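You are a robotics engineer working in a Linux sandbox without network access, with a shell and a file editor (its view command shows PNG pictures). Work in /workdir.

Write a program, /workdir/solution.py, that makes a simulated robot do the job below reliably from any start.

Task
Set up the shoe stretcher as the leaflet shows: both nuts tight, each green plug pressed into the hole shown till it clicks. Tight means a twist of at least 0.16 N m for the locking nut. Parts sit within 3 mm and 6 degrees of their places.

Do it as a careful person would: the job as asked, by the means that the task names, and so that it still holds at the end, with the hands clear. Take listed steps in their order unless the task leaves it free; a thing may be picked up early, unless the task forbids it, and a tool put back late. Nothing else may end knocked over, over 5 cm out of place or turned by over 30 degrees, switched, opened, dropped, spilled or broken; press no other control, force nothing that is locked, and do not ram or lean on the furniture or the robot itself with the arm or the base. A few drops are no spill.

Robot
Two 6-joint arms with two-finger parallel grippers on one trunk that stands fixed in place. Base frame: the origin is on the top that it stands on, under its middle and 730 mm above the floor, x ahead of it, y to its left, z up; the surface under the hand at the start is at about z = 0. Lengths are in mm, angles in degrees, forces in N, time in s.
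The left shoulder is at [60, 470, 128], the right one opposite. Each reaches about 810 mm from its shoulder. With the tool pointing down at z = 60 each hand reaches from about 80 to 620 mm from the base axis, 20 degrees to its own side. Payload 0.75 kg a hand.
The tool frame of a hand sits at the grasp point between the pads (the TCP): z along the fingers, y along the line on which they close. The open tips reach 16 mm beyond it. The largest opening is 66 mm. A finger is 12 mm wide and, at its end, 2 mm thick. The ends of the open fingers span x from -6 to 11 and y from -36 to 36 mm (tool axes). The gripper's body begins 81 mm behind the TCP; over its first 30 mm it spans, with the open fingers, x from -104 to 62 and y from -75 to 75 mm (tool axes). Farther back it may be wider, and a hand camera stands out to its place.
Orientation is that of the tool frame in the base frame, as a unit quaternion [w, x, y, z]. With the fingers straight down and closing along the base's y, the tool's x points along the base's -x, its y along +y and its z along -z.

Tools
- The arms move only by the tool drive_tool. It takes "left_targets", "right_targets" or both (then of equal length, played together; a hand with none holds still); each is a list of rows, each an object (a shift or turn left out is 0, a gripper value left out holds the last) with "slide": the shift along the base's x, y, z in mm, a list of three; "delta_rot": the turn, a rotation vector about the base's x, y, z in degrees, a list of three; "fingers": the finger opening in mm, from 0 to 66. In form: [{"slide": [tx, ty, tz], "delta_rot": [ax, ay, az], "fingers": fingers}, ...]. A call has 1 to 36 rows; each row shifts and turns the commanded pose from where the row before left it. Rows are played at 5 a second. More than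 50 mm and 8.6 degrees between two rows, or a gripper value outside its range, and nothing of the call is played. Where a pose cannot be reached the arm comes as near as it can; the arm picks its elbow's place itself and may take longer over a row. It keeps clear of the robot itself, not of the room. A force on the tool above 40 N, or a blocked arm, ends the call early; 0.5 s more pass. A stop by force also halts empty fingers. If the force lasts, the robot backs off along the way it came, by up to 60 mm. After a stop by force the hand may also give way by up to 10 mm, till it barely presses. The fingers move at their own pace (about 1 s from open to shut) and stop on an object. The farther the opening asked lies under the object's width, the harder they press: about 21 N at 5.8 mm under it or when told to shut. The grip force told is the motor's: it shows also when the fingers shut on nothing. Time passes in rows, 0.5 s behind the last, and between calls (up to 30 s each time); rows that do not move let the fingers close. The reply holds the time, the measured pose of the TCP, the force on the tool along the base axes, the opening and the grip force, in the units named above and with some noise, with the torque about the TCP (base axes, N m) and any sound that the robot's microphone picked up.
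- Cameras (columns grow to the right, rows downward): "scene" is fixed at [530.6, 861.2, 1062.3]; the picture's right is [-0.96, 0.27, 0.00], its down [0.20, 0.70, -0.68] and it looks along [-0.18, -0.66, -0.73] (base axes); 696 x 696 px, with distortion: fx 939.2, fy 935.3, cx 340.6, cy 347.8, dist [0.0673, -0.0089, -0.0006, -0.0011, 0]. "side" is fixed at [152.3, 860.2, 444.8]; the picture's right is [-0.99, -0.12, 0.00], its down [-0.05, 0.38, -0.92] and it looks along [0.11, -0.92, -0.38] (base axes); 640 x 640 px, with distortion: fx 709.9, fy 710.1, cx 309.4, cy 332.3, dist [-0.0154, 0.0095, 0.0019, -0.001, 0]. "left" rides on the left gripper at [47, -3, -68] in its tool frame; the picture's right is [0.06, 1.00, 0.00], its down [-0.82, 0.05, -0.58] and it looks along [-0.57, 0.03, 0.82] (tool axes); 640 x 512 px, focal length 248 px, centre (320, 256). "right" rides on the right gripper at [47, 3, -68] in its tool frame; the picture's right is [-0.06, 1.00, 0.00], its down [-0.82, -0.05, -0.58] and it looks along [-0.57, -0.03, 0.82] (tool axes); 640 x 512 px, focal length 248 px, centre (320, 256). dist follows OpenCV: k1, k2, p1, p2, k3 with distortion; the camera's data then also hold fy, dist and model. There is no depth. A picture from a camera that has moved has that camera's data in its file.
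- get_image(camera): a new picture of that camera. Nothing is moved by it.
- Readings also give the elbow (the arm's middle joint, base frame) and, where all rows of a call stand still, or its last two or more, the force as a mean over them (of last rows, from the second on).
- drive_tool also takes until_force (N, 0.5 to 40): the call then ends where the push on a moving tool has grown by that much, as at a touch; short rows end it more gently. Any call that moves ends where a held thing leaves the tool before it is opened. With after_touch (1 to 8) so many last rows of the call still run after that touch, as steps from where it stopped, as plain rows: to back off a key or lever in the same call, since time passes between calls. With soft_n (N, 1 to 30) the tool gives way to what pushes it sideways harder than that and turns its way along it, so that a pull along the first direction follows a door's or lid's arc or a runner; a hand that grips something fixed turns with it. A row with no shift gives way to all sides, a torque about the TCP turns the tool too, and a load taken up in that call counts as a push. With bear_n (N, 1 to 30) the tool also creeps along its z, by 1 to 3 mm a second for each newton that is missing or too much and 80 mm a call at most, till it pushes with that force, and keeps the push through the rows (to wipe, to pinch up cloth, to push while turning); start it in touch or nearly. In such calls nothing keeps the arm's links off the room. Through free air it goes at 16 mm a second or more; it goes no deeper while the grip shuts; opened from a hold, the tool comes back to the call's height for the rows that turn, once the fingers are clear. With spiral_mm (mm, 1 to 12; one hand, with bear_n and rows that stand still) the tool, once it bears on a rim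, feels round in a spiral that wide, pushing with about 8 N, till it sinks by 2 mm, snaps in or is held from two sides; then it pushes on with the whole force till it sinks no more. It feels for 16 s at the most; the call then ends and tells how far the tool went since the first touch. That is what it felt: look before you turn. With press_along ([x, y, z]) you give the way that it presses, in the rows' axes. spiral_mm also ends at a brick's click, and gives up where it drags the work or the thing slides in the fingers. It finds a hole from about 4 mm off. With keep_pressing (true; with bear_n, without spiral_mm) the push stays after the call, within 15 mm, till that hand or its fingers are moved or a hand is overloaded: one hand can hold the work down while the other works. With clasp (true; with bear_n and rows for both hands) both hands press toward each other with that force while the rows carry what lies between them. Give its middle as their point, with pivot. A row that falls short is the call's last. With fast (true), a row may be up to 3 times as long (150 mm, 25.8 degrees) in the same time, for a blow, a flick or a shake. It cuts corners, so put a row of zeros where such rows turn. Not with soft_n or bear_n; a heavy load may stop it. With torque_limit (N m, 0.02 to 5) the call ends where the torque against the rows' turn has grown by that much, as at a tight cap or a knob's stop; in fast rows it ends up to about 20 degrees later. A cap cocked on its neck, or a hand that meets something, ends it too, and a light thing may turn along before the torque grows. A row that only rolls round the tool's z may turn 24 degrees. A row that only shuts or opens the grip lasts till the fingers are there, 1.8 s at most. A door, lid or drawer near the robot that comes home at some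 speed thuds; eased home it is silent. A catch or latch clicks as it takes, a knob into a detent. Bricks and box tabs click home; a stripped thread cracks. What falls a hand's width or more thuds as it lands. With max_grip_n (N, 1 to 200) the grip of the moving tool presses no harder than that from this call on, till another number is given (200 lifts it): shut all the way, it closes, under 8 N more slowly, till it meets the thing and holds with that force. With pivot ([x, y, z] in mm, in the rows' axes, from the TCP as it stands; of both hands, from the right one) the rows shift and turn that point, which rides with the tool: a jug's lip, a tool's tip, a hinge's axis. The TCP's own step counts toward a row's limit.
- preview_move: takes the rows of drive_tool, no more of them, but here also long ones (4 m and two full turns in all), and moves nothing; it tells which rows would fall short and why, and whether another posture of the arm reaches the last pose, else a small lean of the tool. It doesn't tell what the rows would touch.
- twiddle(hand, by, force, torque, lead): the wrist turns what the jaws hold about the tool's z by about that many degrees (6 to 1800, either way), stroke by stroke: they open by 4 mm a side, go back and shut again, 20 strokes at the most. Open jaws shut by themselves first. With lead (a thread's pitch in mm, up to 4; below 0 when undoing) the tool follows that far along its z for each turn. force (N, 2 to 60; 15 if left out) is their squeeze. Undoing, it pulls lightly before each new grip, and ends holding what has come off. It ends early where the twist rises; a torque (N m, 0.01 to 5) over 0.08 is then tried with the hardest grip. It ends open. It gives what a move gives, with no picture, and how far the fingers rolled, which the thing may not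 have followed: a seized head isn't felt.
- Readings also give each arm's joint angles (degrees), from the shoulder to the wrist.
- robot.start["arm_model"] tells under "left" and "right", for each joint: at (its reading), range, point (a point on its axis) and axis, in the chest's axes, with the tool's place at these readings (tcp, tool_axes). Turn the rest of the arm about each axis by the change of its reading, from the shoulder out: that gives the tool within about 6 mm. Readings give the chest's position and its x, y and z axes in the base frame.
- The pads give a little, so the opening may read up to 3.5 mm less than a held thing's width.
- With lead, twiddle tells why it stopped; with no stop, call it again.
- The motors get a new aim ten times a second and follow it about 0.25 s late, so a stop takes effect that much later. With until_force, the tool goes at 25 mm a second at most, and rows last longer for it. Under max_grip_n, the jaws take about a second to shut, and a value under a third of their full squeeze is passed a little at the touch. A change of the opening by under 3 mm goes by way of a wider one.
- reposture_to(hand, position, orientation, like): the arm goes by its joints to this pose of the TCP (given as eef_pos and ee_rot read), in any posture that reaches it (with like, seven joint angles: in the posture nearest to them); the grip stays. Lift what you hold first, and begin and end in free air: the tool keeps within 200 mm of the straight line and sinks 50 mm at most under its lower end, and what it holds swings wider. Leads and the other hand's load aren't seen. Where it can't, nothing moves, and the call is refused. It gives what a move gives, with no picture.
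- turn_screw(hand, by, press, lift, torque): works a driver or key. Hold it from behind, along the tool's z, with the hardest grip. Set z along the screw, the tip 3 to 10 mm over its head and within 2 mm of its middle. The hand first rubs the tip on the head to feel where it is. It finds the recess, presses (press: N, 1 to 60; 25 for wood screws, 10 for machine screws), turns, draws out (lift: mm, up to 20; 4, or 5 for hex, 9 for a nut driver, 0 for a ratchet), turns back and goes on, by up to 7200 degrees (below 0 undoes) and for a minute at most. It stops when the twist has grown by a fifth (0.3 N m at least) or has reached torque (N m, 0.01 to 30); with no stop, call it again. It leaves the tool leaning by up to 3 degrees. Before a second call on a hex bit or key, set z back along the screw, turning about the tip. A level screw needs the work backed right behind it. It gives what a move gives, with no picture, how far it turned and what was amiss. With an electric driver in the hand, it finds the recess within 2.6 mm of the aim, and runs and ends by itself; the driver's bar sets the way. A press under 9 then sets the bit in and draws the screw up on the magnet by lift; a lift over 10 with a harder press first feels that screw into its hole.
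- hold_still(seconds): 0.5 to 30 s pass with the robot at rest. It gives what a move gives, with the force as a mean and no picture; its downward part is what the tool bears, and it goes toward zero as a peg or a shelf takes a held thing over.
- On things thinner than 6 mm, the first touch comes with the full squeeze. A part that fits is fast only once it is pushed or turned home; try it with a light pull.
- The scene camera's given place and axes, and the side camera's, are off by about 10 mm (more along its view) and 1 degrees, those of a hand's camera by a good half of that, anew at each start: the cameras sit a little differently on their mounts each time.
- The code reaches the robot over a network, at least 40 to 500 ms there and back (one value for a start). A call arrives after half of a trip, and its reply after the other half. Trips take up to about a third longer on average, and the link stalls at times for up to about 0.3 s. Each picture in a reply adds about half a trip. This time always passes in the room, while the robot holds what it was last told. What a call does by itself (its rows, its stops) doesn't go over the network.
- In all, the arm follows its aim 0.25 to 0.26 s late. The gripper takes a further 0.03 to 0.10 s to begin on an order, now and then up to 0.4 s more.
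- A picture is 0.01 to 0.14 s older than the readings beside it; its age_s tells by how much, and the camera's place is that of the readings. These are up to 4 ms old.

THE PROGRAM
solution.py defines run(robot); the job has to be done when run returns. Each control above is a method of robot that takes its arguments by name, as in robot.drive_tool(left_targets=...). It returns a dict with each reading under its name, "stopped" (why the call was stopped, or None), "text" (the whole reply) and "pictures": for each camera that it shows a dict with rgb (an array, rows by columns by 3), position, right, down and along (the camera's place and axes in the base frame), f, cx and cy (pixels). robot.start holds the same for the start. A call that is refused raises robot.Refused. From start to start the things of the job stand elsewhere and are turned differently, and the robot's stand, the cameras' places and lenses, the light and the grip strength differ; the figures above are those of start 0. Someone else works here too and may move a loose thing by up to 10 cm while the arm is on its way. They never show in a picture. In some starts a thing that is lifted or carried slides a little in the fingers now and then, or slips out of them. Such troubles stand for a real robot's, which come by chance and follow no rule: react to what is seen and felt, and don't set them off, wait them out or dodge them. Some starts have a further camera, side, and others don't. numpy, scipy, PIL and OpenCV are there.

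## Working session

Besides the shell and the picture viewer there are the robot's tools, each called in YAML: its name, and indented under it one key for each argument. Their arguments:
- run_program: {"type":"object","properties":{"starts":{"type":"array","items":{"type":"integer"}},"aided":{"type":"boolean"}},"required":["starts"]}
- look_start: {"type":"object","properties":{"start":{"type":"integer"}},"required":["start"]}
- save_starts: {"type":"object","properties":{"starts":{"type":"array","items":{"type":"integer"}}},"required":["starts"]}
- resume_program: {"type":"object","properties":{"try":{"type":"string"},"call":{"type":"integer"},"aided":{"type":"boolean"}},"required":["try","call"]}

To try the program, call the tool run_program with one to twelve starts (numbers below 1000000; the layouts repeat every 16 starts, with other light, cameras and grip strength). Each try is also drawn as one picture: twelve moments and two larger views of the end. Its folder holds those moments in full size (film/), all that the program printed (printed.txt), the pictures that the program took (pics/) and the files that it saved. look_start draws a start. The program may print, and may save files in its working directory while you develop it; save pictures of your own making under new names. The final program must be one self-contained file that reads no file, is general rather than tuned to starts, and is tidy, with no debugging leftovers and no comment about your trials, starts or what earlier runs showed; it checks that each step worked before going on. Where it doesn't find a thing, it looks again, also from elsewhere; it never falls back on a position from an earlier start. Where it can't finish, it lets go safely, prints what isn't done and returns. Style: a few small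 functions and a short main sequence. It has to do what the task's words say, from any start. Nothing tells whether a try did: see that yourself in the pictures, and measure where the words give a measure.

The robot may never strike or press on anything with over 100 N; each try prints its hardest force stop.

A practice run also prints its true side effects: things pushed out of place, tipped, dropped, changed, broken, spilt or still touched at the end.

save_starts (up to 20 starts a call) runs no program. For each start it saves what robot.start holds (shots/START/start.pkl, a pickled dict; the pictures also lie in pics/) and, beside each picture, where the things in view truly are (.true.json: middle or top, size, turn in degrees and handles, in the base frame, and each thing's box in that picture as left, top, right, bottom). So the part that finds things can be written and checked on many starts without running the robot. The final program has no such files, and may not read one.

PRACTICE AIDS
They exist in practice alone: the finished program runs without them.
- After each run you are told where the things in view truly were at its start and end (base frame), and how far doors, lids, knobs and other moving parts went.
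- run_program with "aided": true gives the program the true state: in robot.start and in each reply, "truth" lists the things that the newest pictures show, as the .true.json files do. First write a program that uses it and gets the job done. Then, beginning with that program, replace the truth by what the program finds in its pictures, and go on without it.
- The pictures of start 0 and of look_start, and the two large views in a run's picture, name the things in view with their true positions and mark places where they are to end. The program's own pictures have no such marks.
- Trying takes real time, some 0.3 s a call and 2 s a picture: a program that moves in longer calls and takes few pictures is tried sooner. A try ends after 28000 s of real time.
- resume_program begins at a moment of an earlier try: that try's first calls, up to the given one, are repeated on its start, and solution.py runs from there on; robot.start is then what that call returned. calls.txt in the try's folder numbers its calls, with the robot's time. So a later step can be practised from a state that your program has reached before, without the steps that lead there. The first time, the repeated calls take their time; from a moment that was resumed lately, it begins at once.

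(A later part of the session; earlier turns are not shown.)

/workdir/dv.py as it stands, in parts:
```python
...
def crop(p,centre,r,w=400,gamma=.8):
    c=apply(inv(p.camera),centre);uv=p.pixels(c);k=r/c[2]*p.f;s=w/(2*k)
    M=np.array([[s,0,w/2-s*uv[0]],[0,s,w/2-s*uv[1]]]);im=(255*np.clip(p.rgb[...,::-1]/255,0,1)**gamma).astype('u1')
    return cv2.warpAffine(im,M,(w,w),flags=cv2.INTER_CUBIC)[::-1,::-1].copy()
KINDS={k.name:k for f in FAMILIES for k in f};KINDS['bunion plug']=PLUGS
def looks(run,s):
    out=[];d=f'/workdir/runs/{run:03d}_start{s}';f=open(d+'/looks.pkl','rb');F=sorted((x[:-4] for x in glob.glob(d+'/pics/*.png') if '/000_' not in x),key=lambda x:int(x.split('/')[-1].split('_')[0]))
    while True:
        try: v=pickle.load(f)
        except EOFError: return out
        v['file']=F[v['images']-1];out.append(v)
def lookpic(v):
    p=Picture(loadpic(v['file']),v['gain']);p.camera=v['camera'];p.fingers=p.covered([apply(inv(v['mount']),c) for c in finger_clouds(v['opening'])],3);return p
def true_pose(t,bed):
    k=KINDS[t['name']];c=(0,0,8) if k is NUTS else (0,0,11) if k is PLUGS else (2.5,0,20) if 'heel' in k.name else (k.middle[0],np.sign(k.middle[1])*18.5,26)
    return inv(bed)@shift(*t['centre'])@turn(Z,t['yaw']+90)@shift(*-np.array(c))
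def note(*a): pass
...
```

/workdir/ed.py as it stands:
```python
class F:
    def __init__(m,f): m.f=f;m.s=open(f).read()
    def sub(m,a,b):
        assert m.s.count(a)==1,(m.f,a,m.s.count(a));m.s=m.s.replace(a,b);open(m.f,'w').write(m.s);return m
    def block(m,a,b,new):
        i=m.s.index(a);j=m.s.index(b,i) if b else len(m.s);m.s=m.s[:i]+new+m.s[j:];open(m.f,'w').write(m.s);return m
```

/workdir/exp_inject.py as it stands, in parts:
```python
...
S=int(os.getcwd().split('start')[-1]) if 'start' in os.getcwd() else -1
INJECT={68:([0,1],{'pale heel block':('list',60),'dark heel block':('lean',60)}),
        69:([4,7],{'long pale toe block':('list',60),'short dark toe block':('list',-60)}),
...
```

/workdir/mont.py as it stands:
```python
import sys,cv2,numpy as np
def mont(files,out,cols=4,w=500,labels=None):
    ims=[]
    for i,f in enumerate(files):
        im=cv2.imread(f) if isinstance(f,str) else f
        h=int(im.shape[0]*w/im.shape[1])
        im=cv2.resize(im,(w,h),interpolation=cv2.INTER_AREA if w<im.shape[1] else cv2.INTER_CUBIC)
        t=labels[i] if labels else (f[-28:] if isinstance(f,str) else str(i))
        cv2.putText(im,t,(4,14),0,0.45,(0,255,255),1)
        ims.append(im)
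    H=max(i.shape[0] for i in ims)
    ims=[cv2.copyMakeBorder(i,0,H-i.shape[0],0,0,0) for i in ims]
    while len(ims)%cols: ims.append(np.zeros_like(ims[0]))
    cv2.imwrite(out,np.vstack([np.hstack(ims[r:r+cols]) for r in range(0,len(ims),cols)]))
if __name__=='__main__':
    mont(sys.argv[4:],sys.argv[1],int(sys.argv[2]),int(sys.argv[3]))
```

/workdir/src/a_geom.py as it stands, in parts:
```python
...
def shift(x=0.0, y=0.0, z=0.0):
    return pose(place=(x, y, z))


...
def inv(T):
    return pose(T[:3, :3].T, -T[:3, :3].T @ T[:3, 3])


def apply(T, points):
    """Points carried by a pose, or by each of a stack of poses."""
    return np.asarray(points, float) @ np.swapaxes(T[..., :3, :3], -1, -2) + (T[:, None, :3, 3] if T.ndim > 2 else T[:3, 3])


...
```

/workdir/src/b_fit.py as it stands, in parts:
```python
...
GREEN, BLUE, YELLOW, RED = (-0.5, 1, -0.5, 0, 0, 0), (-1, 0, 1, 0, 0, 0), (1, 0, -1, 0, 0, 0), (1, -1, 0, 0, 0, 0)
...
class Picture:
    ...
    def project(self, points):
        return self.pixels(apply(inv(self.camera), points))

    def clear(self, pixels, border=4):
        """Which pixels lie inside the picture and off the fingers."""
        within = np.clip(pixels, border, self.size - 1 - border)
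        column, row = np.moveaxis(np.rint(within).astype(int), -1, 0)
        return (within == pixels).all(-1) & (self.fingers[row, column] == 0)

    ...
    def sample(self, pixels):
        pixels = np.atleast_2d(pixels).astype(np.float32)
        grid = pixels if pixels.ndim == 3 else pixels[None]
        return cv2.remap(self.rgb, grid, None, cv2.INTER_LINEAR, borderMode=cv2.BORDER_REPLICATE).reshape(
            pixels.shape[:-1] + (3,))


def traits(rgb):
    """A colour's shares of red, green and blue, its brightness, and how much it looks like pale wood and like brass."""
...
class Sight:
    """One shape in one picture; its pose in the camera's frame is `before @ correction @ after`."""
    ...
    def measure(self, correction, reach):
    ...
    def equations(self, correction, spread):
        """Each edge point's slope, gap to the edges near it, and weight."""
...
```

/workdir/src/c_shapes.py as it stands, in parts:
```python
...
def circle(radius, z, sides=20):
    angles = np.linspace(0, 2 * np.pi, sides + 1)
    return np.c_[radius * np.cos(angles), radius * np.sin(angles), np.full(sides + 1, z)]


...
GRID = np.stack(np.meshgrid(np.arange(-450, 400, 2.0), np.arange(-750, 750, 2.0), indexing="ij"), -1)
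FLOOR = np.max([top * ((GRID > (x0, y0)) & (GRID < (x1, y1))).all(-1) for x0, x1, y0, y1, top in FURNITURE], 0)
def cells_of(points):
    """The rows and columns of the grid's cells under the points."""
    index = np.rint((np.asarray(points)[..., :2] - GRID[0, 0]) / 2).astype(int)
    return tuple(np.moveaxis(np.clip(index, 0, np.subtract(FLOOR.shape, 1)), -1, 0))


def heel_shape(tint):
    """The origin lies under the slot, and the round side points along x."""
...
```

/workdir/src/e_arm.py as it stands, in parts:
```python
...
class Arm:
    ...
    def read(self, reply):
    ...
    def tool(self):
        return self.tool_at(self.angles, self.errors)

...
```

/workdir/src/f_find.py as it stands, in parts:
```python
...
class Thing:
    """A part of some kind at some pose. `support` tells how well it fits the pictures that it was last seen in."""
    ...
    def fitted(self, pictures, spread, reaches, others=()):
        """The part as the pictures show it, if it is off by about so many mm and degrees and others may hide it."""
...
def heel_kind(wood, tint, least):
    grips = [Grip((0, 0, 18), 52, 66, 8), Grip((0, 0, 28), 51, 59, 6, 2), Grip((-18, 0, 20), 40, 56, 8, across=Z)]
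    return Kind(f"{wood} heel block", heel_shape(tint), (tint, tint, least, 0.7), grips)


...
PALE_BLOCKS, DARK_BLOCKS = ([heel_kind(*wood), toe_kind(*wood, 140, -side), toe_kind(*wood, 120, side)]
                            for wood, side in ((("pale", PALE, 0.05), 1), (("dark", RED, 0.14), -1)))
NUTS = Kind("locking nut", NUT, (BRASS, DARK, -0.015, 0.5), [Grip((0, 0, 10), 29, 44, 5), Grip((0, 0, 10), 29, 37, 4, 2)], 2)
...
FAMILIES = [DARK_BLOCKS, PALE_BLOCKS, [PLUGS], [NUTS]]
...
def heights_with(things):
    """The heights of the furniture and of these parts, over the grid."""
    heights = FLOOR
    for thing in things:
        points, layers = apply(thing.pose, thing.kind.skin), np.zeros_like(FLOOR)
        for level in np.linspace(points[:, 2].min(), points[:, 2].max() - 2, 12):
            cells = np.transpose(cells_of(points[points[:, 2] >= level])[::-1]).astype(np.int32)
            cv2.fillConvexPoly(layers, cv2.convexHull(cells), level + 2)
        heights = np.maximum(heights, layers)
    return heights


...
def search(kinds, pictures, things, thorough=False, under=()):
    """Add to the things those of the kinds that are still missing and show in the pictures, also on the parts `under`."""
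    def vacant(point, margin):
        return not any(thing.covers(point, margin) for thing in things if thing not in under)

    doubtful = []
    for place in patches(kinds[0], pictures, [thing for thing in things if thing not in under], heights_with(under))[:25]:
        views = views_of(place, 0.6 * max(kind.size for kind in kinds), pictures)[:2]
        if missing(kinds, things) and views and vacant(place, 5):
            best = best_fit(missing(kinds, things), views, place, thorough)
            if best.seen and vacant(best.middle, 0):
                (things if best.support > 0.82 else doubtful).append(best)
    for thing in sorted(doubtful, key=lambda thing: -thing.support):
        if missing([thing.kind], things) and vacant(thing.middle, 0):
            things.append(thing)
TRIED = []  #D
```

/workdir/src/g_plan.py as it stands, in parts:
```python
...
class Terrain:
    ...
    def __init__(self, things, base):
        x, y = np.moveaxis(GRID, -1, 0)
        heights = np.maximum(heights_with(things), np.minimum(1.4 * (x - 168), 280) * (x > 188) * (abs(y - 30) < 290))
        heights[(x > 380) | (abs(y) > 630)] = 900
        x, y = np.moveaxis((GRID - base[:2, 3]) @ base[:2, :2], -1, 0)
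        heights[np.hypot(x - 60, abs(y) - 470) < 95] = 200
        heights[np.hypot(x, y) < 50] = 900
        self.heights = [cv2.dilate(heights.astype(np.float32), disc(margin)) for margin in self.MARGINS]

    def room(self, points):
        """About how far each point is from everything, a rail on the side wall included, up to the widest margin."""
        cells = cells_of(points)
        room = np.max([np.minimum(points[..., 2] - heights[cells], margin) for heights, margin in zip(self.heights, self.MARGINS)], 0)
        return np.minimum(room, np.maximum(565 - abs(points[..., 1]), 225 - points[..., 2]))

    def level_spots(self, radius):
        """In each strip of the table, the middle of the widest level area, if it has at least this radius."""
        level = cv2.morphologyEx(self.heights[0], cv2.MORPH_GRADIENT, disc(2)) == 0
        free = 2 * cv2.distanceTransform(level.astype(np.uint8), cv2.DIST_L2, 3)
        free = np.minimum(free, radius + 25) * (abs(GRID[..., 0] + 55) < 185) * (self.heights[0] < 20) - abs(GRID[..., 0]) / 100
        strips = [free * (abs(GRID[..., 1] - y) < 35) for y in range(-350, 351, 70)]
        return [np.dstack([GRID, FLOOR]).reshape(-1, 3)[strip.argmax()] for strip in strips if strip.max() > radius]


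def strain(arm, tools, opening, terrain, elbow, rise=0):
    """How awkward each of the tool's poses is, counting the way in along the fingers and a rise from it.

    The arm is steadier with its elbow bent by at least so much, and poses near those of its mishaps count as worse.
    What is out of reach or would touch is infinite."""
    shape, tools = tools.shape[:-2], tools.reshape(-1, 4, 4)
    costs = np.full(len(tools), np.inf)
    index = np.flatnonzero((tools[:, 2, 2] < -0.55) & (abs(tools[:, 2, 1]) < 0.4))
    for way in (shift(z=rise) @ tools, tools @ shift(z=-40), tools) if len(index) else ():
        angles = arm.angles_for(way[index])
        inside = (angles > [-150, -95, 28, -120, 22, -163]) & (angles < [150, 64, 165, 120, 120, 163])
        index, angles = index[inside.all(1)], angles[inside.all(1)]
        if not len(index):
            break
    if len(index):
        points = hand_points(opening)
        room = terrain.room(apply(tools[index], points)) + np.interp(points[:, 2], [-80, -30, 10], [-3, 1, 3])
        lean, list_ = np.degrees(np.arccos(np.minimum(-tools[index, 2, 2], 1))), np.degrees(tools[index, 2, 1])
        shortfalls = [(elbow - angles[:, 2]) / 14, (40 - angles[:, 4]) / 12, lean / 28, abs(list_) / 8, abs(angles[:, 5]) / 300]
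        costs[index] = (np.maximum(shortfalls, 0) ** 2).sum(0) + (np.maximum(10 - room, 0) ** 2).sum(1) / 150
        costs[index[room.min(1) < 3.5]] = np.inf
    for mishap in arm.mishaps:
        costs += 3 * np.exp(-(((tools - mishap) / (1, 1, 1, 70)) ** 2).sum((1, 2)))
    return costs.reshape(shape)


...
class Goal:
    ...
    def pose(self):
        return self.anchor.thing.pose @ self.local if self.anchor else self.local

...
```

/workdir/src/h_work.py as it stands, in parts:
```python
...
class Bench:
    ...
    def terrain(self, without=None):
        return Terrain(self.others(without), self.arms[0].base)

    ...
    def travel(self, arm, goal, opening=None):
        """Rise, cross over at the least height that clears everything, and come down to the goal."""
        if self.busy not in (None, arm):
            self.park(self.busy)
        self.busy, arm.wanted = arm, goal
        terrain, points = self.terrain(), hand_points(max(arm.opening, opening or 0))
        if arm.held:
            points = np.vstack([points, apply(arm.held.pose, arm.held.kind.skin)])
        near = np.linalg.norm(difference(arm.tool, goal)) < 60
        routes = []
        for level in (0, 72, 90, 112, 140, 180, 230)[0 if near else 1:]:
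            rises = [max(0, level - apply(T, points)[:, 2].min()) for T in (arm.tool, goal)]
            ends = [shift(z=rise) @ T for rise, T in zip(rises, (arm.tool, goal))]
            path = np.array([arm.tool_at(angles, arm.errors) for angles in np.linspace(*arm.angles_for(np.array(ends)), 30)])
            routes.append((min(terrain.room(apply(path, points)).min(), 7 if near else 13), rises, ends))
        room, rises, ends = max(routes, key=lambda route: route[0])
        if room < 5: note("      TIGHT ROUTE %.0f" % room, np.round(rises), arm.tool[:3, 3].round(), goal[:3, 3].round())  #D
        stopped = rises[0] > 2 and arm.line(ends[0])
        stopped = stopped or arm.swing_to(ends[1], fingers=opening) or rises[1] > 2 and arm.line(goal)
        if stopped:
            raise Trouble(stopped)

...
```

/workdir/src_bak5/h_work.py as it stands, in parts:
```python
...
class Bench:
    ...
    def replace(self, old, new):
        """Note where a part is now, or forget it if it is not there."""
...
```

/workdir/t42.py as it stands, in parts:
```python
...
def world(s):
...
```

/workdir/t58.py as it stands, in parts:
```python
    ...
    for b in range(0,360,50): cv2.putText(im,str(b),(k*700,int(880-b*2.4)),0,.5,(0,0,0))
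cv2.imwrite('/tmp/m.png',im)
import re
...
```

```bash
cd /workdir && python3 - <<'E'
from ed import F
g=F('src/g_plan.py')
g.sub("heights[(x > 380) | (abs(y) > 630)] = 900","heights[(x > 380) | (y < -630)] = 900")
g.sub("np.maximum(565 - abs(points[..., 1]), 225 - points[..., 2])","np.maximum(points[..., 1] + 565, 225 - points[..., 2])")
g.sub("(angles < [150, 64, 165, 120, 120, 163])","(angles < [91, 64, 165, 120, 120, 163])")
f=F('src/h_work.py')
f.sub('''            routes.append((min(terrain.room(apply(path, points)).min(), 7 if near else 13), rises, ends))
        room, rises, ends = max(routes, key=lambda route: route[0])
        if room < 5: note("      TIGHT ROUTE %.0f" % room, np.round(rises), arm.tool[:3, 3].round(), goal[:3, 3].round())  #D
''','''            lack = np.clip((7 if near else 13) - terrain.room(apply(path, points)).min(1), 0, 20)
            routes.append(((lack ** 2).sum() + level / 10, rises, ends))
        cost, rises, ends = min(routes, key=lambda route: route[0])
        if cost > 100: note("      TIGHT ROUTE %.0f" % cost, np.round(rises), arm.tool[:3, 3].round(), goal[:3, 3].round())  #D
''')
E
cat > t55.py <<'E'
from dv import *
ims=[]
L={v['n']:v for v in looks(24,68)}
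K=KINDS['pale heel block']
A=shift(75.8,365.2,39.6)
for n in (20,21,22,27,29,31,32,33,51,53,75,76):
    v=L[n];p=lookpic(v);t=[t for t in v['truth'] if t['name']==K.name][0];c=apply(inv(v['bed']),t['centre'])
    im=crop(p,c,70,370);cv2.putText(im,str(n),(5,25),0,.8,(0,0,255),2);ims.append(im)
cv2.imwrite('/tmp/m.png',np.vstack([np.hstack(ims[i:i+4]) for i in (0,4,8)]))
E
python3 t55.py
```

```text
(no output)
```

View /tmp/m.png

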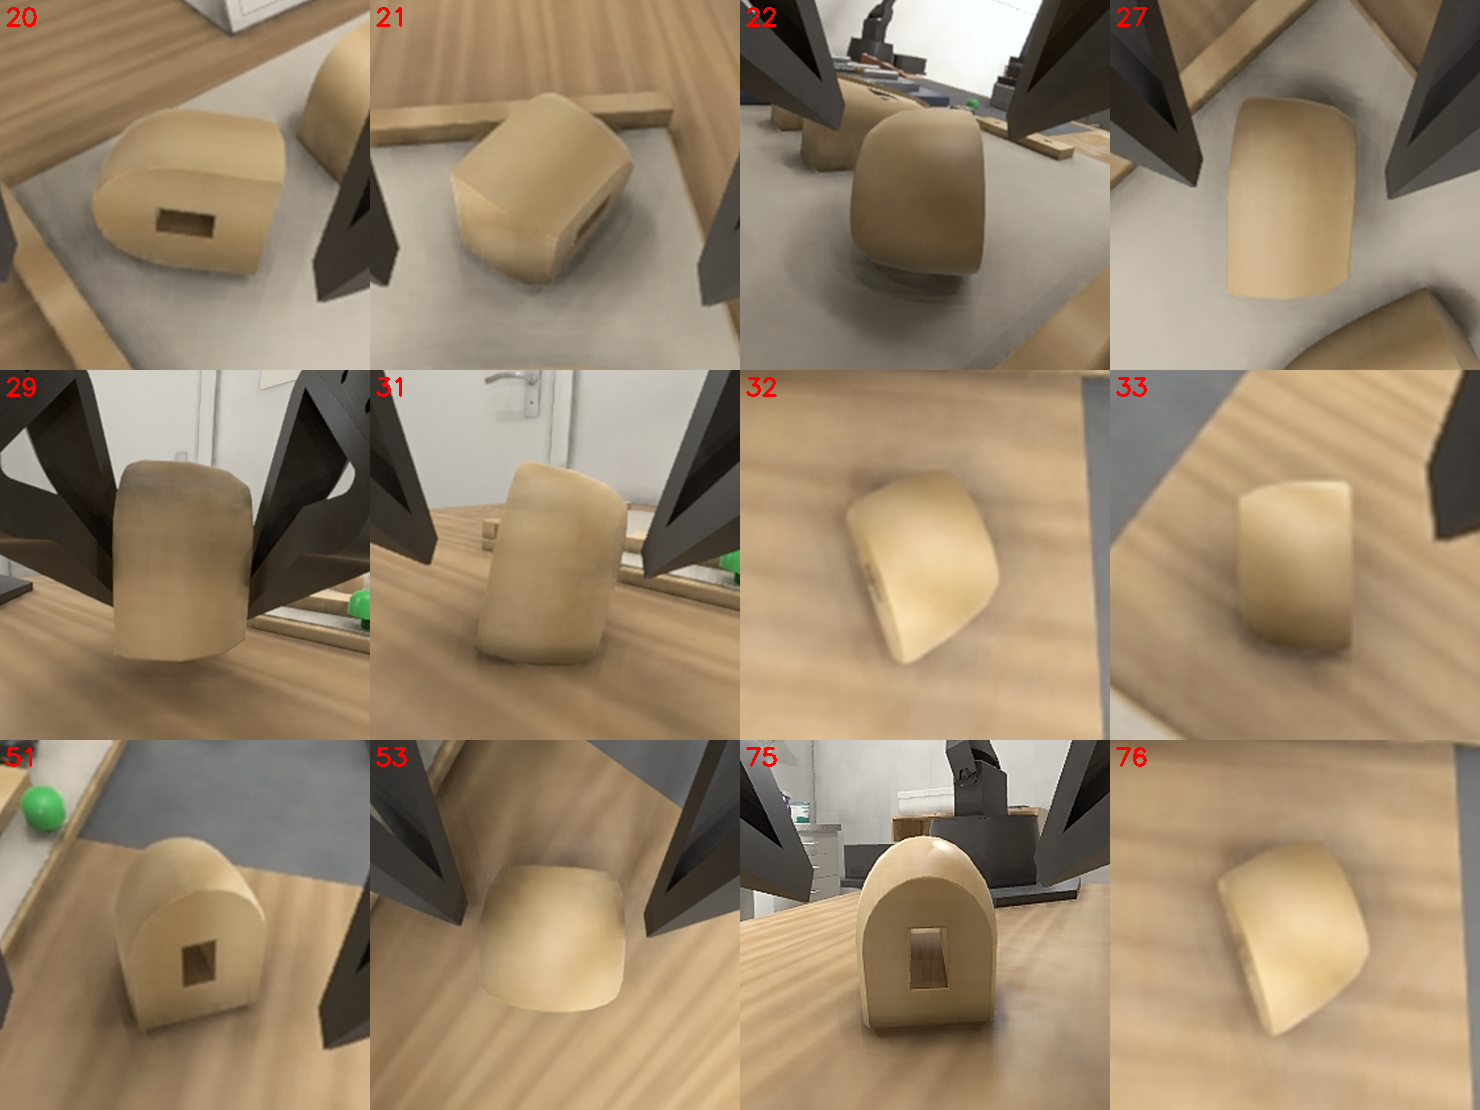

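```bash
cd /workdir && cat > t59.py <<'E'
import re,glob,numpy as np,collections
np.set_printoptions(precision=2,suppress=True,linewidth=200)
D=collections.defaultdict(list)
for f in sorted(glob.glob('runs/02[1-4]*/log.txt')):
    if re.search('024_start6[89]|023_start53',f): continue
    kind=None
    for l in open(f):
        m=re.match(r'  move t\d+ (.*?) (left|right)',l)
        if m: kind=m[1]
        m=re.match(r' +#(\d+) (.*?) sup ([\d.]+) .*\| true \[(.*?)\]',l)
        if m:
            e=np.linalg.norm([float(x) for x in m[4].split()]);k=m[2] if m[2]!='held' else 'held '+kind
            D[re.sub('long |short ','',k)].append((float(m[3]),e,f[5:16],m[1]))
for k,v in sorted(D.items()):
    good=sorted(x for x in v if x[1]<7);bad=sorted(x for x in v if x[1]>=7)
    print(k,len(good),'median %.2f'%np.median([x[0] for x in good]),'lowest',[(x[0],x[2],x[3]) for x in good[:6]],'\n     FALSE',[(x[0],round(x[1])) for x in bad])
E
python3 t59.py
```

```text
dark heel block 65 median 0.87 lowest [(0.75, '023_start61', '25'), (0.76, '024_start61', '25'), (0.78, '024_start71', '30'), (0.79, '021_start48', '24'), (0.79, '024_start57', '26'), (0.8, '023_start57', '32')] 
     FALSE []
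dark toe block 275 median 0.96 lowest [(0.0, '023_start54', '123'), (0.0, '023_start62', '141'), (0.0, '024_start61', '162'), (0.0, '024_start53', '172'), (0.0, '024_start57', '165'), (0.0, '023_start59', '132')] 
     FALSE [(0.0, 48)]
held dark heel block 42 median 0.87 lowest [(0.82, '024_start57', '25'), (0.83, '024_start57', '24'), (0.83, '021_start48', '22'), (0.84, '024_start53', '24'), (0.84, '021_start53', '23'), (0.84, '023_start61', '23')] 
     FALSE []
held dark toe block 76 median 0.91 lowest [(0.0, '021_start52', '85'), (0.82, '024_start61', '81'), (0.85, '024_start61', '82'), (0.86, '024_start60', '93'), (0.86, '021_start48', '97'), (0.87, '023_start56', '79')] 
     FALSE []
held locking nut 109 median 0.69 lowest [(0.53, '021_start53', '30'), (0.56, '021_start53', '31'), (0.57, '021_start48', '67'), (0.58, '021_start48', '66'), (0.59, '023_start58', '52'), (0.6, '024_start53', '58')] 
     FALSE []
held pale heel block 45 median 0.86 lowest [(0.77, '023_start59', '19'), (0.78, '023_start59', '17'), (0.79, '023_start59', '20'), (0.8, '021_start48', '17'), (0.8, '024_start61', '19'), (0.81, '021_start48', '18')] 
     FALSE []
held pale toe block 80 median 0.93 lowest [(0.86, '023_start59', '71'), (0.88, '024_start53', '78'), (0.88, '023_start49', '73'), (0.89, '021_start48', '86'), (0.89, '024_start57', '70'), (0.89, '021_start49', '71')] 
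     FALSE []
held plug 233 median 1.04 lowest [(0.81, '021_start51', '89'), (0.82, '024_start57', '89'), (0.82, '024_start57', '88'), (0.83, '023_start63', '117'), (0.83, '024_start60', '127'), (0.84, '023_start63', '109')] 
     FALSE [(0.53, 8), (0.53, 10), (0.56, 9)]
locking nut 225 median 0.71 lowest [(0.59, '024_start60', '34'), (0.6, '023_start59', '52'), (0.6, '021_start51', '29'), (0.61, '023_start57', '37'), (0.61, '023_start58', '53'), (0.61, '023_start57', '46')] 
     FALSE [(0.0, 32), (0.31, 9), (0.31, 100)]
pale heel block 63 median 0.84 lowest [(0.76, '021_start48', '16'), (0.77, '023_start59', '16'), (0.77, '021_start51', '16'), (0.77, '021_start48', '15'), (0.78, '023_start63', '19'), (0.78, '021_start55', '16')] 
     FALSE [(0.0, 80), (0.0, 84), (0.0, 97), (0.17, 29)]
pale toe block 327 median 1.00 lowest [(0.84, '021_start48', '80'), (0.84, '024_start57', '64'), (0.85, '021_start55', '119'), (0.86, '024_start61', '150'), (0.86, '021_start48', '79'), (0.88, '024_start70', '69')] 
     FALSE [(0.0, 78), (0.09, 78)]
plug 568 median 1.04 lowest [(0.0, '024_start70', '42'), (0.22, '021_start53', '93'), (0.27, '021_start53', '103'), (0.81, '021_start53', '92'), (0.81, '021_start53', '102'), (0.81, '021_start48', '128')] 
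     FALSE [(0.0, 13), (0.0, 31), (0.0, 47)]
```

```bash
cd /workdir && cat > t55.py <<'E'
from dv import *
ims=[]
def show(run,s,n,name,T=None):
    v={v['n']:v for v in looks(run,s)}[n];p=lookpic(v);K=KINDS[name]
    t=[t for t in v['truth'] if t['name']==name][0]
    th=Thing(K,true_pose(t,v['bed']) if T is None else T).fitted([p],(3,3,3,3,3,3),(8,4,2.5))
    sg=Sight(p,K.shape,inv(p.camera)@th.pose,most=250);sg.measure(np.eye(4),2.5);sl,gap,w=sg.equations(np.eye(4),.7)
    U=sg.pixels;c=(U.min(0)+U.max(0))/2;r=(U.max(0)-U.min(0)).max()/2+12;k=245/r
    im=cv2.warpAffine((255*np.clip(p.rgb[...,::-1]/255,0,1)**.75).astype('u1'),np.array([[k,0,245-k*c[0]],[0,k,245-k*c[1]]]),(490,490),flags=cv2.INTER_CUBIC)
    for u,ww in zip((U-c)*k+245,w): cv2.circle(im,tuple(u.round().astype(int)),2,(0,int(255*min(1,ww/.8)),int(255*(1-min(1,ww/.8)))),-1)
    px=p.project(apply(th.pose,K.middle+.7*(K.body.points-K.middle)));col=traits(p.sample(px)[p.clear(px)])@K.tint
    print(run,s,n,name,'%.2f'%th.support,len(col),np.percentile(col,[20,40,60,80]) if len(col) else '')
    ims.append(im)
show(24,68,16,'pale heel block');show(24,68,17,'pale heel block');show(24,61,25,'dark heel block')
show(23,61,23,'dark heel block');show(24,61,162,'short dark toe block');show(24,61,162,'long dark toe block')
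cv2.imwrite('/tmp/m.png',np.vstack([np.hstack(ims[i:i+3]) for i in (0,3)]))
E
python3 t55.py; grep -n "REVIEW" -A30 runs/024_start61/log.txt | cut -c1-200
```

```text
24 68 16 pale heel block 0.76 44 [0.09 0.12 0.12 0.12]
24 68 17 pale heel block 0.73 44 [0.08 0.11 0.12 0.12]
24 61 25 dark heel block 0.76 44 [0.17 0.18 0.18 0.19]
23 61 23 dark heel block 0.83 44 [0.17 0.19 0.19 0.2 ]
24 61 162 short dark toe block 1.00 48 [0.14 0.16 0.18 0.18]
24 61 162 long dark toe block 0.00 66 [0.12 0.12 0.13 0.17]
819:REVIEW t1581
820-      TIGHT ROUTE -602 [0 0] [-25. 575. 261.] [-62.  97. 149.]
821-    #160 long pale toe block sup 0.96 at [ 9.8 63.8 41.2] t0 d [-1.3  1.7 -1.  -0.1  0.2  0.1] | true [ 0.2 -1.2 -1.2] t0 y-90
822-    #160 plug sup 1.03 at [-32.8  47.4  73.3] t0 d [-0.9  1.2 -2.5] | true [-0.1 -0.4 -0.2] t0
823-    plug at [ 0.4 -0.8 -1.6]
824-      TIGHT ROUTE -603 [0 0] [-63.  95. 150.] [-25. 575. 260.]
825-    #161 short pale toe block sup 0.92 at [ 9.7 80.8 40.9] t0 d [-0.  -0.2 -0.3  0.1  0.1  0. ] | true [ 0.3  0.1 -0.9] t0 y-90
826-    #161 plug sup 1.04 at [-75.5  96.6  64.2] t1 d [-0.4 -0.4 -1.1] | true [ 0.6  0.5 -2.1] t0
827-    plug at [-0.2 -0.5  0.2]
828-    #162 long dark toe block sup 0.00 at [ 10.1 -63.1  40.8] t1 d [ 0.  -0.5 -0.1  0.3  0.1  0.1] | true [-0.   0.6 -0.9] t0 y-90
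829-      look#163 right sup 0.57 n 146 [-0.2 -0.8  0.6 -0.1 -0.1  0.1] moving 0.12
830-    #163 short dark toe block sup 0.81 at [  9.7 -82.4  41.2] t1 d [ 0.2 -1.5  0.  -0.2 -0.  -0. ] | true [-0.4  1.  -0.6] t0 y-90
831-    #163 plug sup 1.04 at [-34.4 -98.6  74.5] t0 d [-0.1 -1.1 -1.9] | true [ 0.5  1.6 -3.4] t0
832-    plug at [-0.8 -0.6  1.3]
833-CHECK call 1326 cpu 91
834-      look#165 right sup 0.85 n 261 [-0.2  0.4  0.   0.1  0.1 -0. ] moving 0.46
835-  survey 0 [('long dark toe block', -60.0, -44.0, 67.0, 1, 1.01)]
836-CHECK call 1330 cpu 92
837-GOAL long dark toe block t1614
838-END t1620 cpu 92 []
```

View /tmp/m.png

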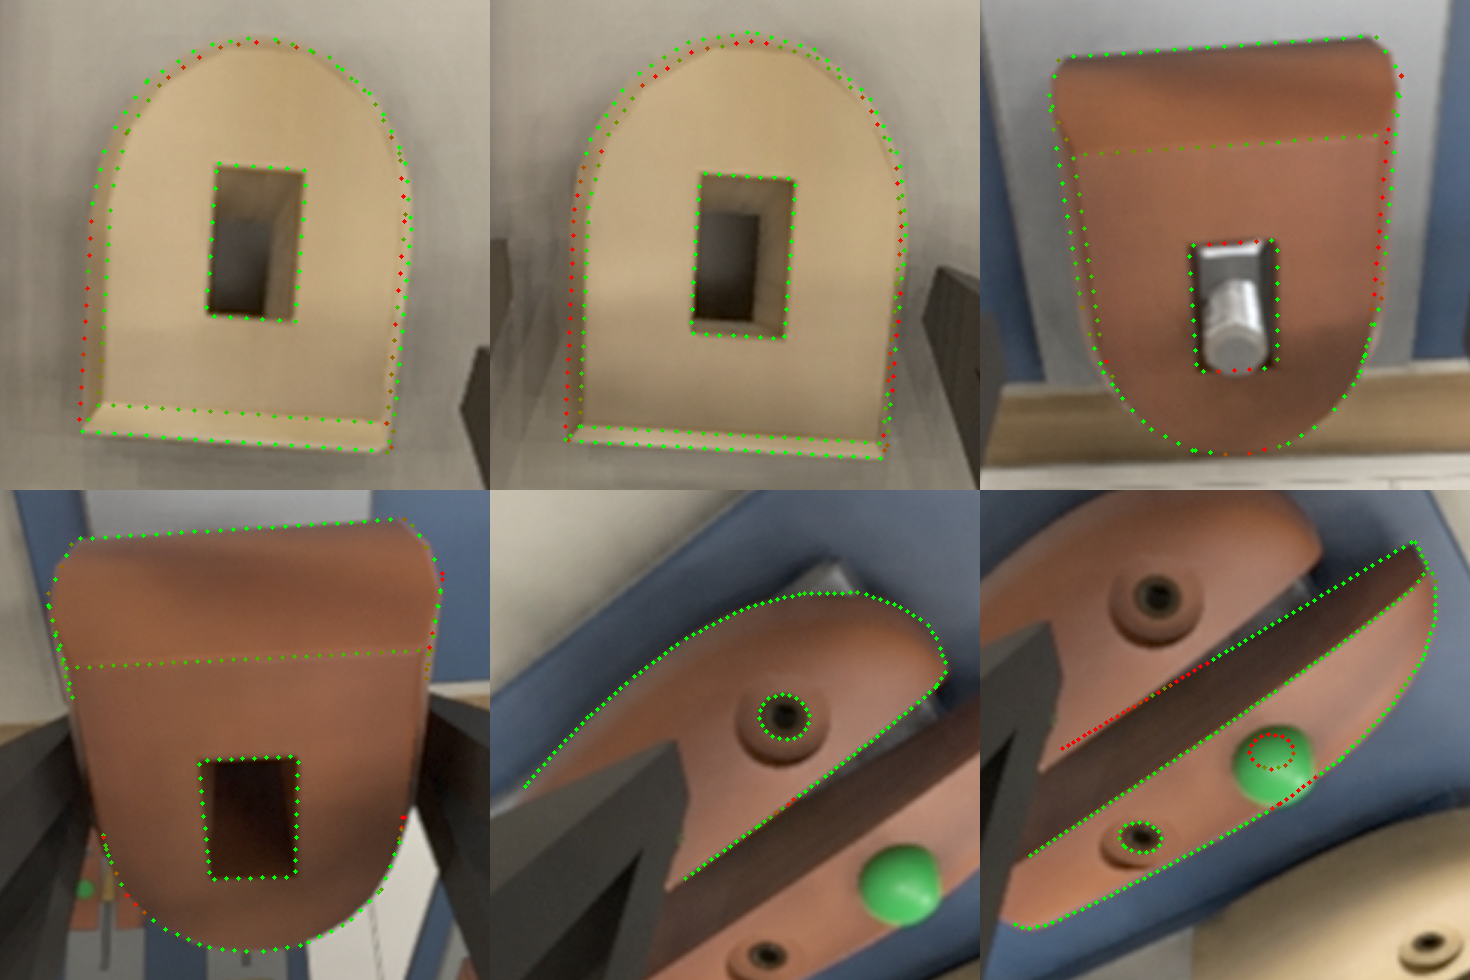

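```bash
cd /workdir && python3 - <<'E'
from ed import F
f=F('src/f_find.py')
f.sub('heel_shape(tint), (tint, tint, least, 0.7), grips)','heel_shape(tint), (tint, tint, least, 0.58), grips)')
f.sub('(tint, tint, least, 0.7), grips)','(tint, tint, least, 0.62), grips)')
f.sub('(("dark", RED, 0.14), -1)','(("dark", RED, 0.115), -1)')
f.sub('''            if best.seen and vacant(best.middle, 0):''','''            if best.seen and (best.kind.round or best.support > 0.7) and vacant(best.middle, 0):''')
g=F('src/g_plan.py')
g.sub('''        """In each strip of the table, the middle of the widest level area, if it has at least this radius."""
''','''        """In each strip of the table, the middle of the widest level area, if it has at least this radius.
        Wide areas, which are for the wooden blocks, keep off the bare wood, where those are hard to see."""
''')
g.sub('''        free = 2 * cv2.distanceTransform(''','''        level &= (FLOOR > 0) | (abs(GRID[..., 1]) < 190) | (radius < 35)
        free = 2 * cv2.distanceTransform(''')
E
cat > t60.py <<'E'
from dv import *
import re
for run,s in [(24,s) for s in (53,57,60,61,68,69,70,71)]+[(23,s) for s in (49,54,56,58,59,62,63)]:
    L=looks(run,s);txt=open(f'runs/{run:03d}_start{s}/log.txt').read();n=int(re.search(r'    #(\d+) ',txt)[1])
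    V=[v for v in L if 6<v['n']<n][:10 if run==24 else 8];P=[lookpic(v) for v in V];things=[];t0=time.process_time();fal=[]
    for kinds in FAMILIES: TRIED.clear();search(kinds,P,things);fal+=[f for _,fs in TRIED for f in fs]
    tr={}
    for v in V:
        for t in v['truth']:
            if t['name'] in KINDS: tr[(t['name'],*np.round(np.array(t['centre'][:2])/8))]=(KINDS[t['name']],apply(inv(v['bed']),t['centre']))
    err=lambda th:min([np.linalg.norm((th.middle-c)[:2]) for k,c in tr.values() if k is th.kind]+[999])
    worst={}
    for f in fal:
        if err(f)>25 and f.support>.4: worst[f.kind.name]=max(worst.get(f.kind.name,0),round(float(f.support),2))
    print(run,s,len(things),'%.0fs'%(time.process_time()-t0),' '.join('%.2f/%.0f'%(t.support,err(t)) for t in things),worst,flush=True)
E
python3 t60.py & python3 t42.py 1 2 > /tmp/t42.txt; wait; cat /tmp/t42.txt
```

```text
24 53 12 18s 0.95/1 1.03/1 0.81/1 0.89/1 0.99/0 1.01/1 0.99/3 1.05/1 1.04/1 0.97/1 0.87/0 0.69/2 {'short dark toe block': 0.4, 'long dark toe block': 0.5, 'long pale toe block': 0.47, 'short pale toe block': 0.62}
24 57 12 14s 0.91/0 1.04/1 1.00/1 0.93/1 0.89/0 1.02/0 1.04/1 1.05/0 0.91/0 1.02/2 0.74/0 0.73/0 {'long dark toe block': 0.52, 'short dark toe block': 0.66, 'long pale toe block': 0.47, 'short pale toe block': 0.56, 'pale heel block': 0.41}
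24 60 12 10s 0.89/1 1.03/1 0.97/1 0.88/1 0.99/0 1.01/0 1.04/1 1.01/1 1.04/0 1.03/0 0.72/0 0.70/13 {'short dark toe block': 0.68, 'short pale toe block': 0.65, 'long pale toe block': 0.45}
24 61 12 9s 0.90/1 1.00/0 0.97/1 0.95/1 1.00/1 1.03/1 1.04/0 1.04/1 1.03/1 1.03/0 0.74/1 0.68/1 {'short dark toe block': 0.74, 'long pale toe block': 0.42, 'short pale toe block': 0.63}
24 68 12 11s 0.92/0 1.01/1 1.03/1 0.85/1 1.03/0 0.88/1 1.05/1 1.04/1 1.05/0 1.04/0 0.87/0 0.73/0 {'short dark toe block': 0.58, 'long dark toe block': 0.67, 'short pale toe block': 0.49, 'long pale toe block': 0.63}
24 69 12 9s 0.88/0 1.01/1 1.04/1 0.98/1 0.85/0 0.84/0 0.97/3 1.05/1 1.04/1 0.99/1 0.70/2 0.68/0 {'long dark toe block': 0.6, 'short pale toe block': 0.62}
24 70 12 11s 0.93/1 1.05/1 0.94/1 0.96/0 0.87/1 1.01/0 1.04/1 1.05/1 1.04/0 1.04/0 0.81/0 0.58/6 {'long dark toe block': 0.46, 'short dark toe block': 0.69, 'short pale toe block': 0.64}
24 71 12 8s 0.92/1 1.02/1 1.00/0 0.97/1 0.89/1 0.90/1 1.04/0 1.05/1 1.04/1 1.05/1 0.62/1 0.53/8 {'long dark toe block': 0.64, 'short pale toe block': 0.65}
23 49 12 10s 0.92/1 1.03/0 1.02/1 0.92/1 0.97/1 0.91/1 1.04/1 1.03/3 1.04/0 0.81/1 0.79/2 0.74/0 {'short dark toe block': 0.55, 'pale heel block': 0.43, 'long pale toe block': 0.46, 'short pale toe block': 0.5}
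23 54 12 15s 0.87/0 1.04/0 0.98/0 0.86/1 0.93/0 1.05/0 1.04/0 1.04/1 1.04/0 1.03/1 0.72/1 0.70/0 {'short dark toe block': 0.77, 'pale heel block': 0.47, 'short pale toe block': 0.69, 'long pale toe block': 0.52, 'locking nut': 0.6}
23 56 12 10s 0.90/1 1.02/1 1.00/1 1.01/0 0.97/1 0.89/0 1.05/1 1.04/2 1.03/1 1.05/1 0.77/6 0.70/4 {'short dark toe block': 0.57, 'short pale toe block': 0.66, 'pale heel block': 0.46}
23 58 12 9s 0.93/1 0.99/1 1.00/1 1.04/0 0.96/0 1.01/1 1.05/0 1.04/0 1.04/0 1.04/0 0.75/1 0.63/1 {'short dark toe block': 0.62, 'short pale toe block': 0.73}
23 59 12 10s 0.84/1 0.97/1 1.01/1 0.96/1 1.03/0 0.93/0 1.05/1 1.00/0 1.03/1 1.04/1 0.76/1 0.72/1 {'short dark toe block': 0.56, 'long dark toe block': 0.56, 'long pale toe block': 0.67, 'short pale toe block': 0.52, 'pale heel block': 0.46}
23 62 12 9s 0.92/0 1.05/0 1.01/1 0.93/1 1.00/1 0.92/1 1.05/0 1.05/0 1.04/0 1.01/1 0.80/0 0.72/1 {'short dark toe block': 0.68, 'pale heel block': 0.47, 'short pale toe block': 0.7}
23 63 12 12s 0.91/1 1.03/1 0.98/1 1.00/1 0.85/1 0.96/1 1.00/2 1.04/1 1.04/0 1.03/0 0.78/2 0.75/0 {'short dark toe block': 0.61, 'short pale toe block': 0.5}
0 17s  l3 r0 r25' l3 l0 l1 r0 r1 r1 r1 l1 l1
1 28s  l3 r0 r0 l2 l0 [toe [ 35. 217.  38.]] l1 r0 r1 r14 r1 l1 l37
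2 6s  l1 r0 r1 l1 l0 [toe [ 31. 223.  38.]] l1 r0 [toe [  -6. -222.   38.]] r1 r1 r1 l1 l1
3 17s  l3 r0 r0 l2 l0 l1 r0 r1 r14 r1 l1 l1
4 12s  l8 r0 [heel [  64. -448.   20.]] r0 r2 l3 l1 r0 r1 r1 r1 l1 r1
5 23s  l3 [heel [ 66. 317.  32.]] r0 r14 l2 l0 l1 r0 r1 r27 r1 l2 l1
6 6s  l1 r1 r1 l1 l0 [toe [ 16. 220.  38.]] l1 r0 r1 r1 r3 l1 l1
7 6s  l3 r0 r1 l5 l0 l1 r0 [toe [  19. -225.   38.]] r1 r1 r1 l1 r1
8 6s  l3 r0 r0 l2 l0 l1 [toe [-265.   21.   26.]] r0 r1 r1 r1 l1 r1
9 14s  l1 r0 r1 l1 l0 [toe [ 75. 219.  38.]] l1 r0 [toe [  65. -223.   38.]] r1 r21 [plug [ -92. -589.   10.]] r1 l1 l1
10 6s  l3 r0 r0 l2 l0 l1 r0 r1 r1 r1 l1 r1
11 15s  l3 r0 r0 l2 l0 l1 r0 r1 r1 r8 l1 r1
12 17s  l3 r0 r0 l27 l0 [toe [ 64. 218.  38.]] l1 r0 r1 r1 r1 l1 l1
13 11s  l8 r0 r1 l5 l3 [toe [ 30. 217.  38.]] l1 r0 [toe [  78. -212.   38.]] r1 r2 r1 l1 r1
14 19s  l3 [heel [ 67. 451.  20.]] r0 r0 l2 r0 [toe [-259.   95.   26.]] [toe [-264.  119.   26.]] l1 r0 r1 r27 r1 l1 r1
15 19s  l1 r0 r1 l1 l0 [toe [ 28. 216.  38.]] [toe [ 79. 226.  38.]] l1 r0 r2 r1 r2 l27 l1
{'heel': (96, array([ 3, 67, 26])), 'locking nut': (96, array([ 0, 95,  1])), 'toe': (192, array([ 15, 171,   6])), 'plug': (192, array([  1, 187,   4]))}
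```

```bash
cd /workdir && python3 - <<'E'
from ed import F
f=F('src/f_find.py')
f.sub('heel_shape(tint), (tint, tint, least, 0.58), grips)','heel_shape(tint), (tint, tint, least, 0.6), grips)')
f.sub('(tint, tint, least, 0.62), grips)','(tint, tint, least, 0.7), grips)')
f.sub('''best.seen and (best.kind.round or best.support > 0.7) and vacant''','''best.seen and vacant''')
E
cat > t61.py <<'E'
from dv import *
import t42,re
from scipy.spatial import cKDTree
def gaps(things,th):
    P=apply(th.pose,th.kind.skin)[:,:2];out=[]
    for o in things:
        if o is not th: out.append((cKDTree(apply(o.pose,o.kind.skin)[:,:2]).query(P)[0].min(),o.kind.name))
    h=FLOOR[cells_of(th.middle)];W=GRID[FLOOR>h+2];out.append((cKDTree(W).query(P)[0].min(),'furniture'))
    return ['%.0f %s'%x for x in sorted(out)[:2]]
for s in range(16):
    arms,things=t42.world(s)
    print(s,[(t.kind.name,gaps(things,t)[0]) for t in things if float(gaps(things,t)[0].split()[0])<14])
# moved things
for f in sorted(glob.glob('runs/02[1-4]*/looks.pkl'))+sorted(glob.glob('runs/01[6-9]*/looks.pkl'))+sorted(glob.glob('runs/020*/looks.pkl')):
    run,s=map(int,re.findall(r'\d+',f));txt=open(f.replace('looks.pkl','log.txt')).read()
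    if run==24 and s in(68,69): continue
    L={v['n']:v for v in looks(run,s)}
    for m in re.finditer(r'#(\d+) (.*?) sup [\d.]+ at \[(.*?)\].*true \[(.*?)\]',txt):
        d=np.array(m[4].split(),float)
        if np.linalg.norm(d)>12 and m[2] in KINDS and int(m[1])+1 in L:
            v=L[int(m[1])+1]
            if not v['truth']: continue
            T=[Thing(KINDS[t['name']],true_pose(t,v['bed'])) for t in v['truth'] if t['name'] in KINDS]
            C=[t for t in T if t.kind.name==m[2]]
            if not C: continue
            th=min(C,key=lambda t:np.linalg.norm(t.pose[:2,3]-(np.array(m[3].split(),float)+d)[:2]))
            print(run,s,m[2],d.round(),th.middle.round(),gaps(T,th))
E
python3 t61.py
```

```text
0 [('long dark toe block', '0 furniture'), ('locking nut', '1 furniture'), ('locking nut', '0 furniture')]
1 [('locking nut', '3 furniture')]
2 [('locking nut', '3 furniture')]
3 [('short pale toe block', '0 furniture'), ('plug', '3 furniture')]
4 [('short dark toe block', '12 furniture'), ('plug', '12 furniture')]
5 [('plug', '0 furniture'), ('locking nut', '0 furniture')]
6 [('plug', '8 furniture'), ('plug', '9 furniture')]
7 [('locking nut', '0 furniture')]
8 []
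9 [('plug', '12 furniture')]
10 []
11 [('short pale toe block', '8 furniture'), ('plug', '9 furniture')]
12 [('locking nut', '4 furniture'), ('plug', '11 furniture'), ('plug', '9 furniture'), ('locking nut', '5 furniture')]
13 [('plug', '5 furniture')]
14 [('long pale toe block', '4 furniture'), ('locking nut', '10 furniture')]
15 [('short dark toe block', '0 furniture'), ('plug', '5 furniture'), ('plug', '2 furniture'), ('plug', '8 furniture'), ('locking nut', '8 furniture')]
21 48 plug [-29.  13.   0.] [ -29. -231.   26.] ['57 furniture', '102 short dark toe block']
21 49 pale heel block [-88. -40.   0.] [-29. 319.  32.] ['20 short pale toe block', '28 furniture']
21 51 long pale toe block [-39.  68.   0.] [ -4. 256.  38.] ['21 furniture', '40 plug']
21 51 plug [-9.  8. -5.] [-214.  -25.   12.] ['50 furniture', '81 long dark toe block']
21 52 long dark toe block [-46. -14.   1.] [  37. -193.   38.] ['28 plug', '39 furniture']
21 54 pale heel block [-79.  14.   1.] [-15. 372.  32.] ['10 furniture', '66 short pale toe block']
23 49 locking nut [85. 54. -3.] [   0. -351.   22.] ['42 furniture', '54 short dark toe block']
23 53 short pale toe block [14. 57.  1.] [ 54. 328.  38.] ['11 plug', '54 furniture']
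23 57 locking nut [31. -7. -4.] [  9. 338.  22.] ['40 short pale toe block', '55 furniture']
23 58 pale heel block [23. 18.  0.] [ 82. 376.  32.] ['5 furniture', '65 short pale toe block']
24 53 plug [ 10. -46.   0.] [124. 371.  26.] ['27 furniture', '264 pale heel block']
24 60 pale heel block [-84.  -3.   1.] [-24. 357.  32.] ['25 furniture', '55 short pale toe block']
24 70 long pale toe block [-78.   2.   1.] [-63. 190.  38.] ['14 furniture', '40 locking nut']
16 18 long pale toe block [-10.   6.   1.] [ 19. 197.  38.] ['42 short pale toe block', '43 furniture']
16 18 short pale toe block [-19.   5.   0.] [ 25. 277.  38.] ['61 furniture', '163 pale heel block']
16 18 short dark toe block [11. 11.  1.] [  53. -257.   38.] ['78 plug', '88 furniture']
16 18 plug [15.  6.  1.] [ -40. -340.   26.] ['36 plug', '50 furniture']
16 18 plug [10.  6.  1.] [ -40. -340.   26.] ['36 plug', '50 furniture']
16 18 plug [10.  6.  1.] [ -95. -339.   26.] ['12 furniture', '215 short dark toe block']
16 18 plug [13. 10.  1.] [  24. -368.   25.] ['30 furniture', '245 short dark toe block']
16 18 plug [12. 11.  1.] [   9. -344.   50.] ['54 furniture', '218 short dark toe block']
16 18 plug [10.  8. -1.] [   9. -347.   26.] ['51 furniture', '222 short dark toe block']
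16 18 plug [13.  9.  0.] [   9. -347.   26.] ['51 furniture', '222 short dark toe block']
16 18 plug [14.  9.  1.] [   9. -347.   26.] ['51 furniture', '222 short dark toe block']
16 18 plug [14.  9.  1.] [-32. -97.  85.] ['0 short dark toe block', '0 plug']
16 18 plug [ -6. -22.   0.] [-212. -126.   14.] ['48 furniture', '93 long dark toe block']
16 18 plug [18.  7.  2.] [  11. -353.   25.] ['45 furniture', '228 short dark toe block']
16 18 plug [19.  9.  1.] [  11. -353.   25.] ['45 furniture', '228 short dark toe block']
16 18 plug [18.  9.  2.] [  11. -353.   25.] ['45 furniture', '228 short dark toe block']
16 18 plug [18.  9.  2.] [   7. -234.   52.] ['90 furniture', '109 short dark toe block']
16 18 plug [11. 11.  0.] [  10. -236.   26.] ['92 furniture', '112 short dark toe block']
16 18 plug [12. 12.  1.] [  10. -236.   26.] ['92 furniture', '112 short dark toe block']
16 18 plug [11.  8.  0.] [  10. -236.   26.] ['92 furniture', '112 short dark toe block']
16 18 plug [11.  7. -0.] [-33. -98.  85.] ['0 plug', '0 short dark toe block']
16 18 plug [16.  2.  0.] [   3. -312.   26.] ['86 furniture', '186 short dark toe block']
16 18 plug [16.  4.  0.] [   3. -312.   26.] ['86 furniture', '186 short dark toe block']
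16 18 plug [16.  2.  0.] [-34. -97.  87.] ['0 plug', '0 short dark toe block']
16 18 plug [18. 13. 24.] [-32. -97.  86.] ['0 short dark toe block', '23 long dark toe block']
16 18 plug [-15.  -0.   1.] [-218.  264.   14.] ['54 furniture', '162 plug']
16 18 plug [-15.  -1.   0.] [-218.  264.   14.] ['54 furniture', '162 plug']
16 18 plug [-15.  -1.   0.] [-203.   83.   14.] ['39 furniture', '65 long pale toe block']
16 18 plug [-128.  -15.  -63.] [-204.   82.   14.] ['40 furniture', '61 plug']
16 26 locking nut [-13.  53.  -2.] [ 125. -162.   22.] ['13 furniture', '54 dark heel block']
18 44 pale heel block [55. -5.  4.] [117. 354.  32.] ['28 furniture', '45 short pale toe block']
```

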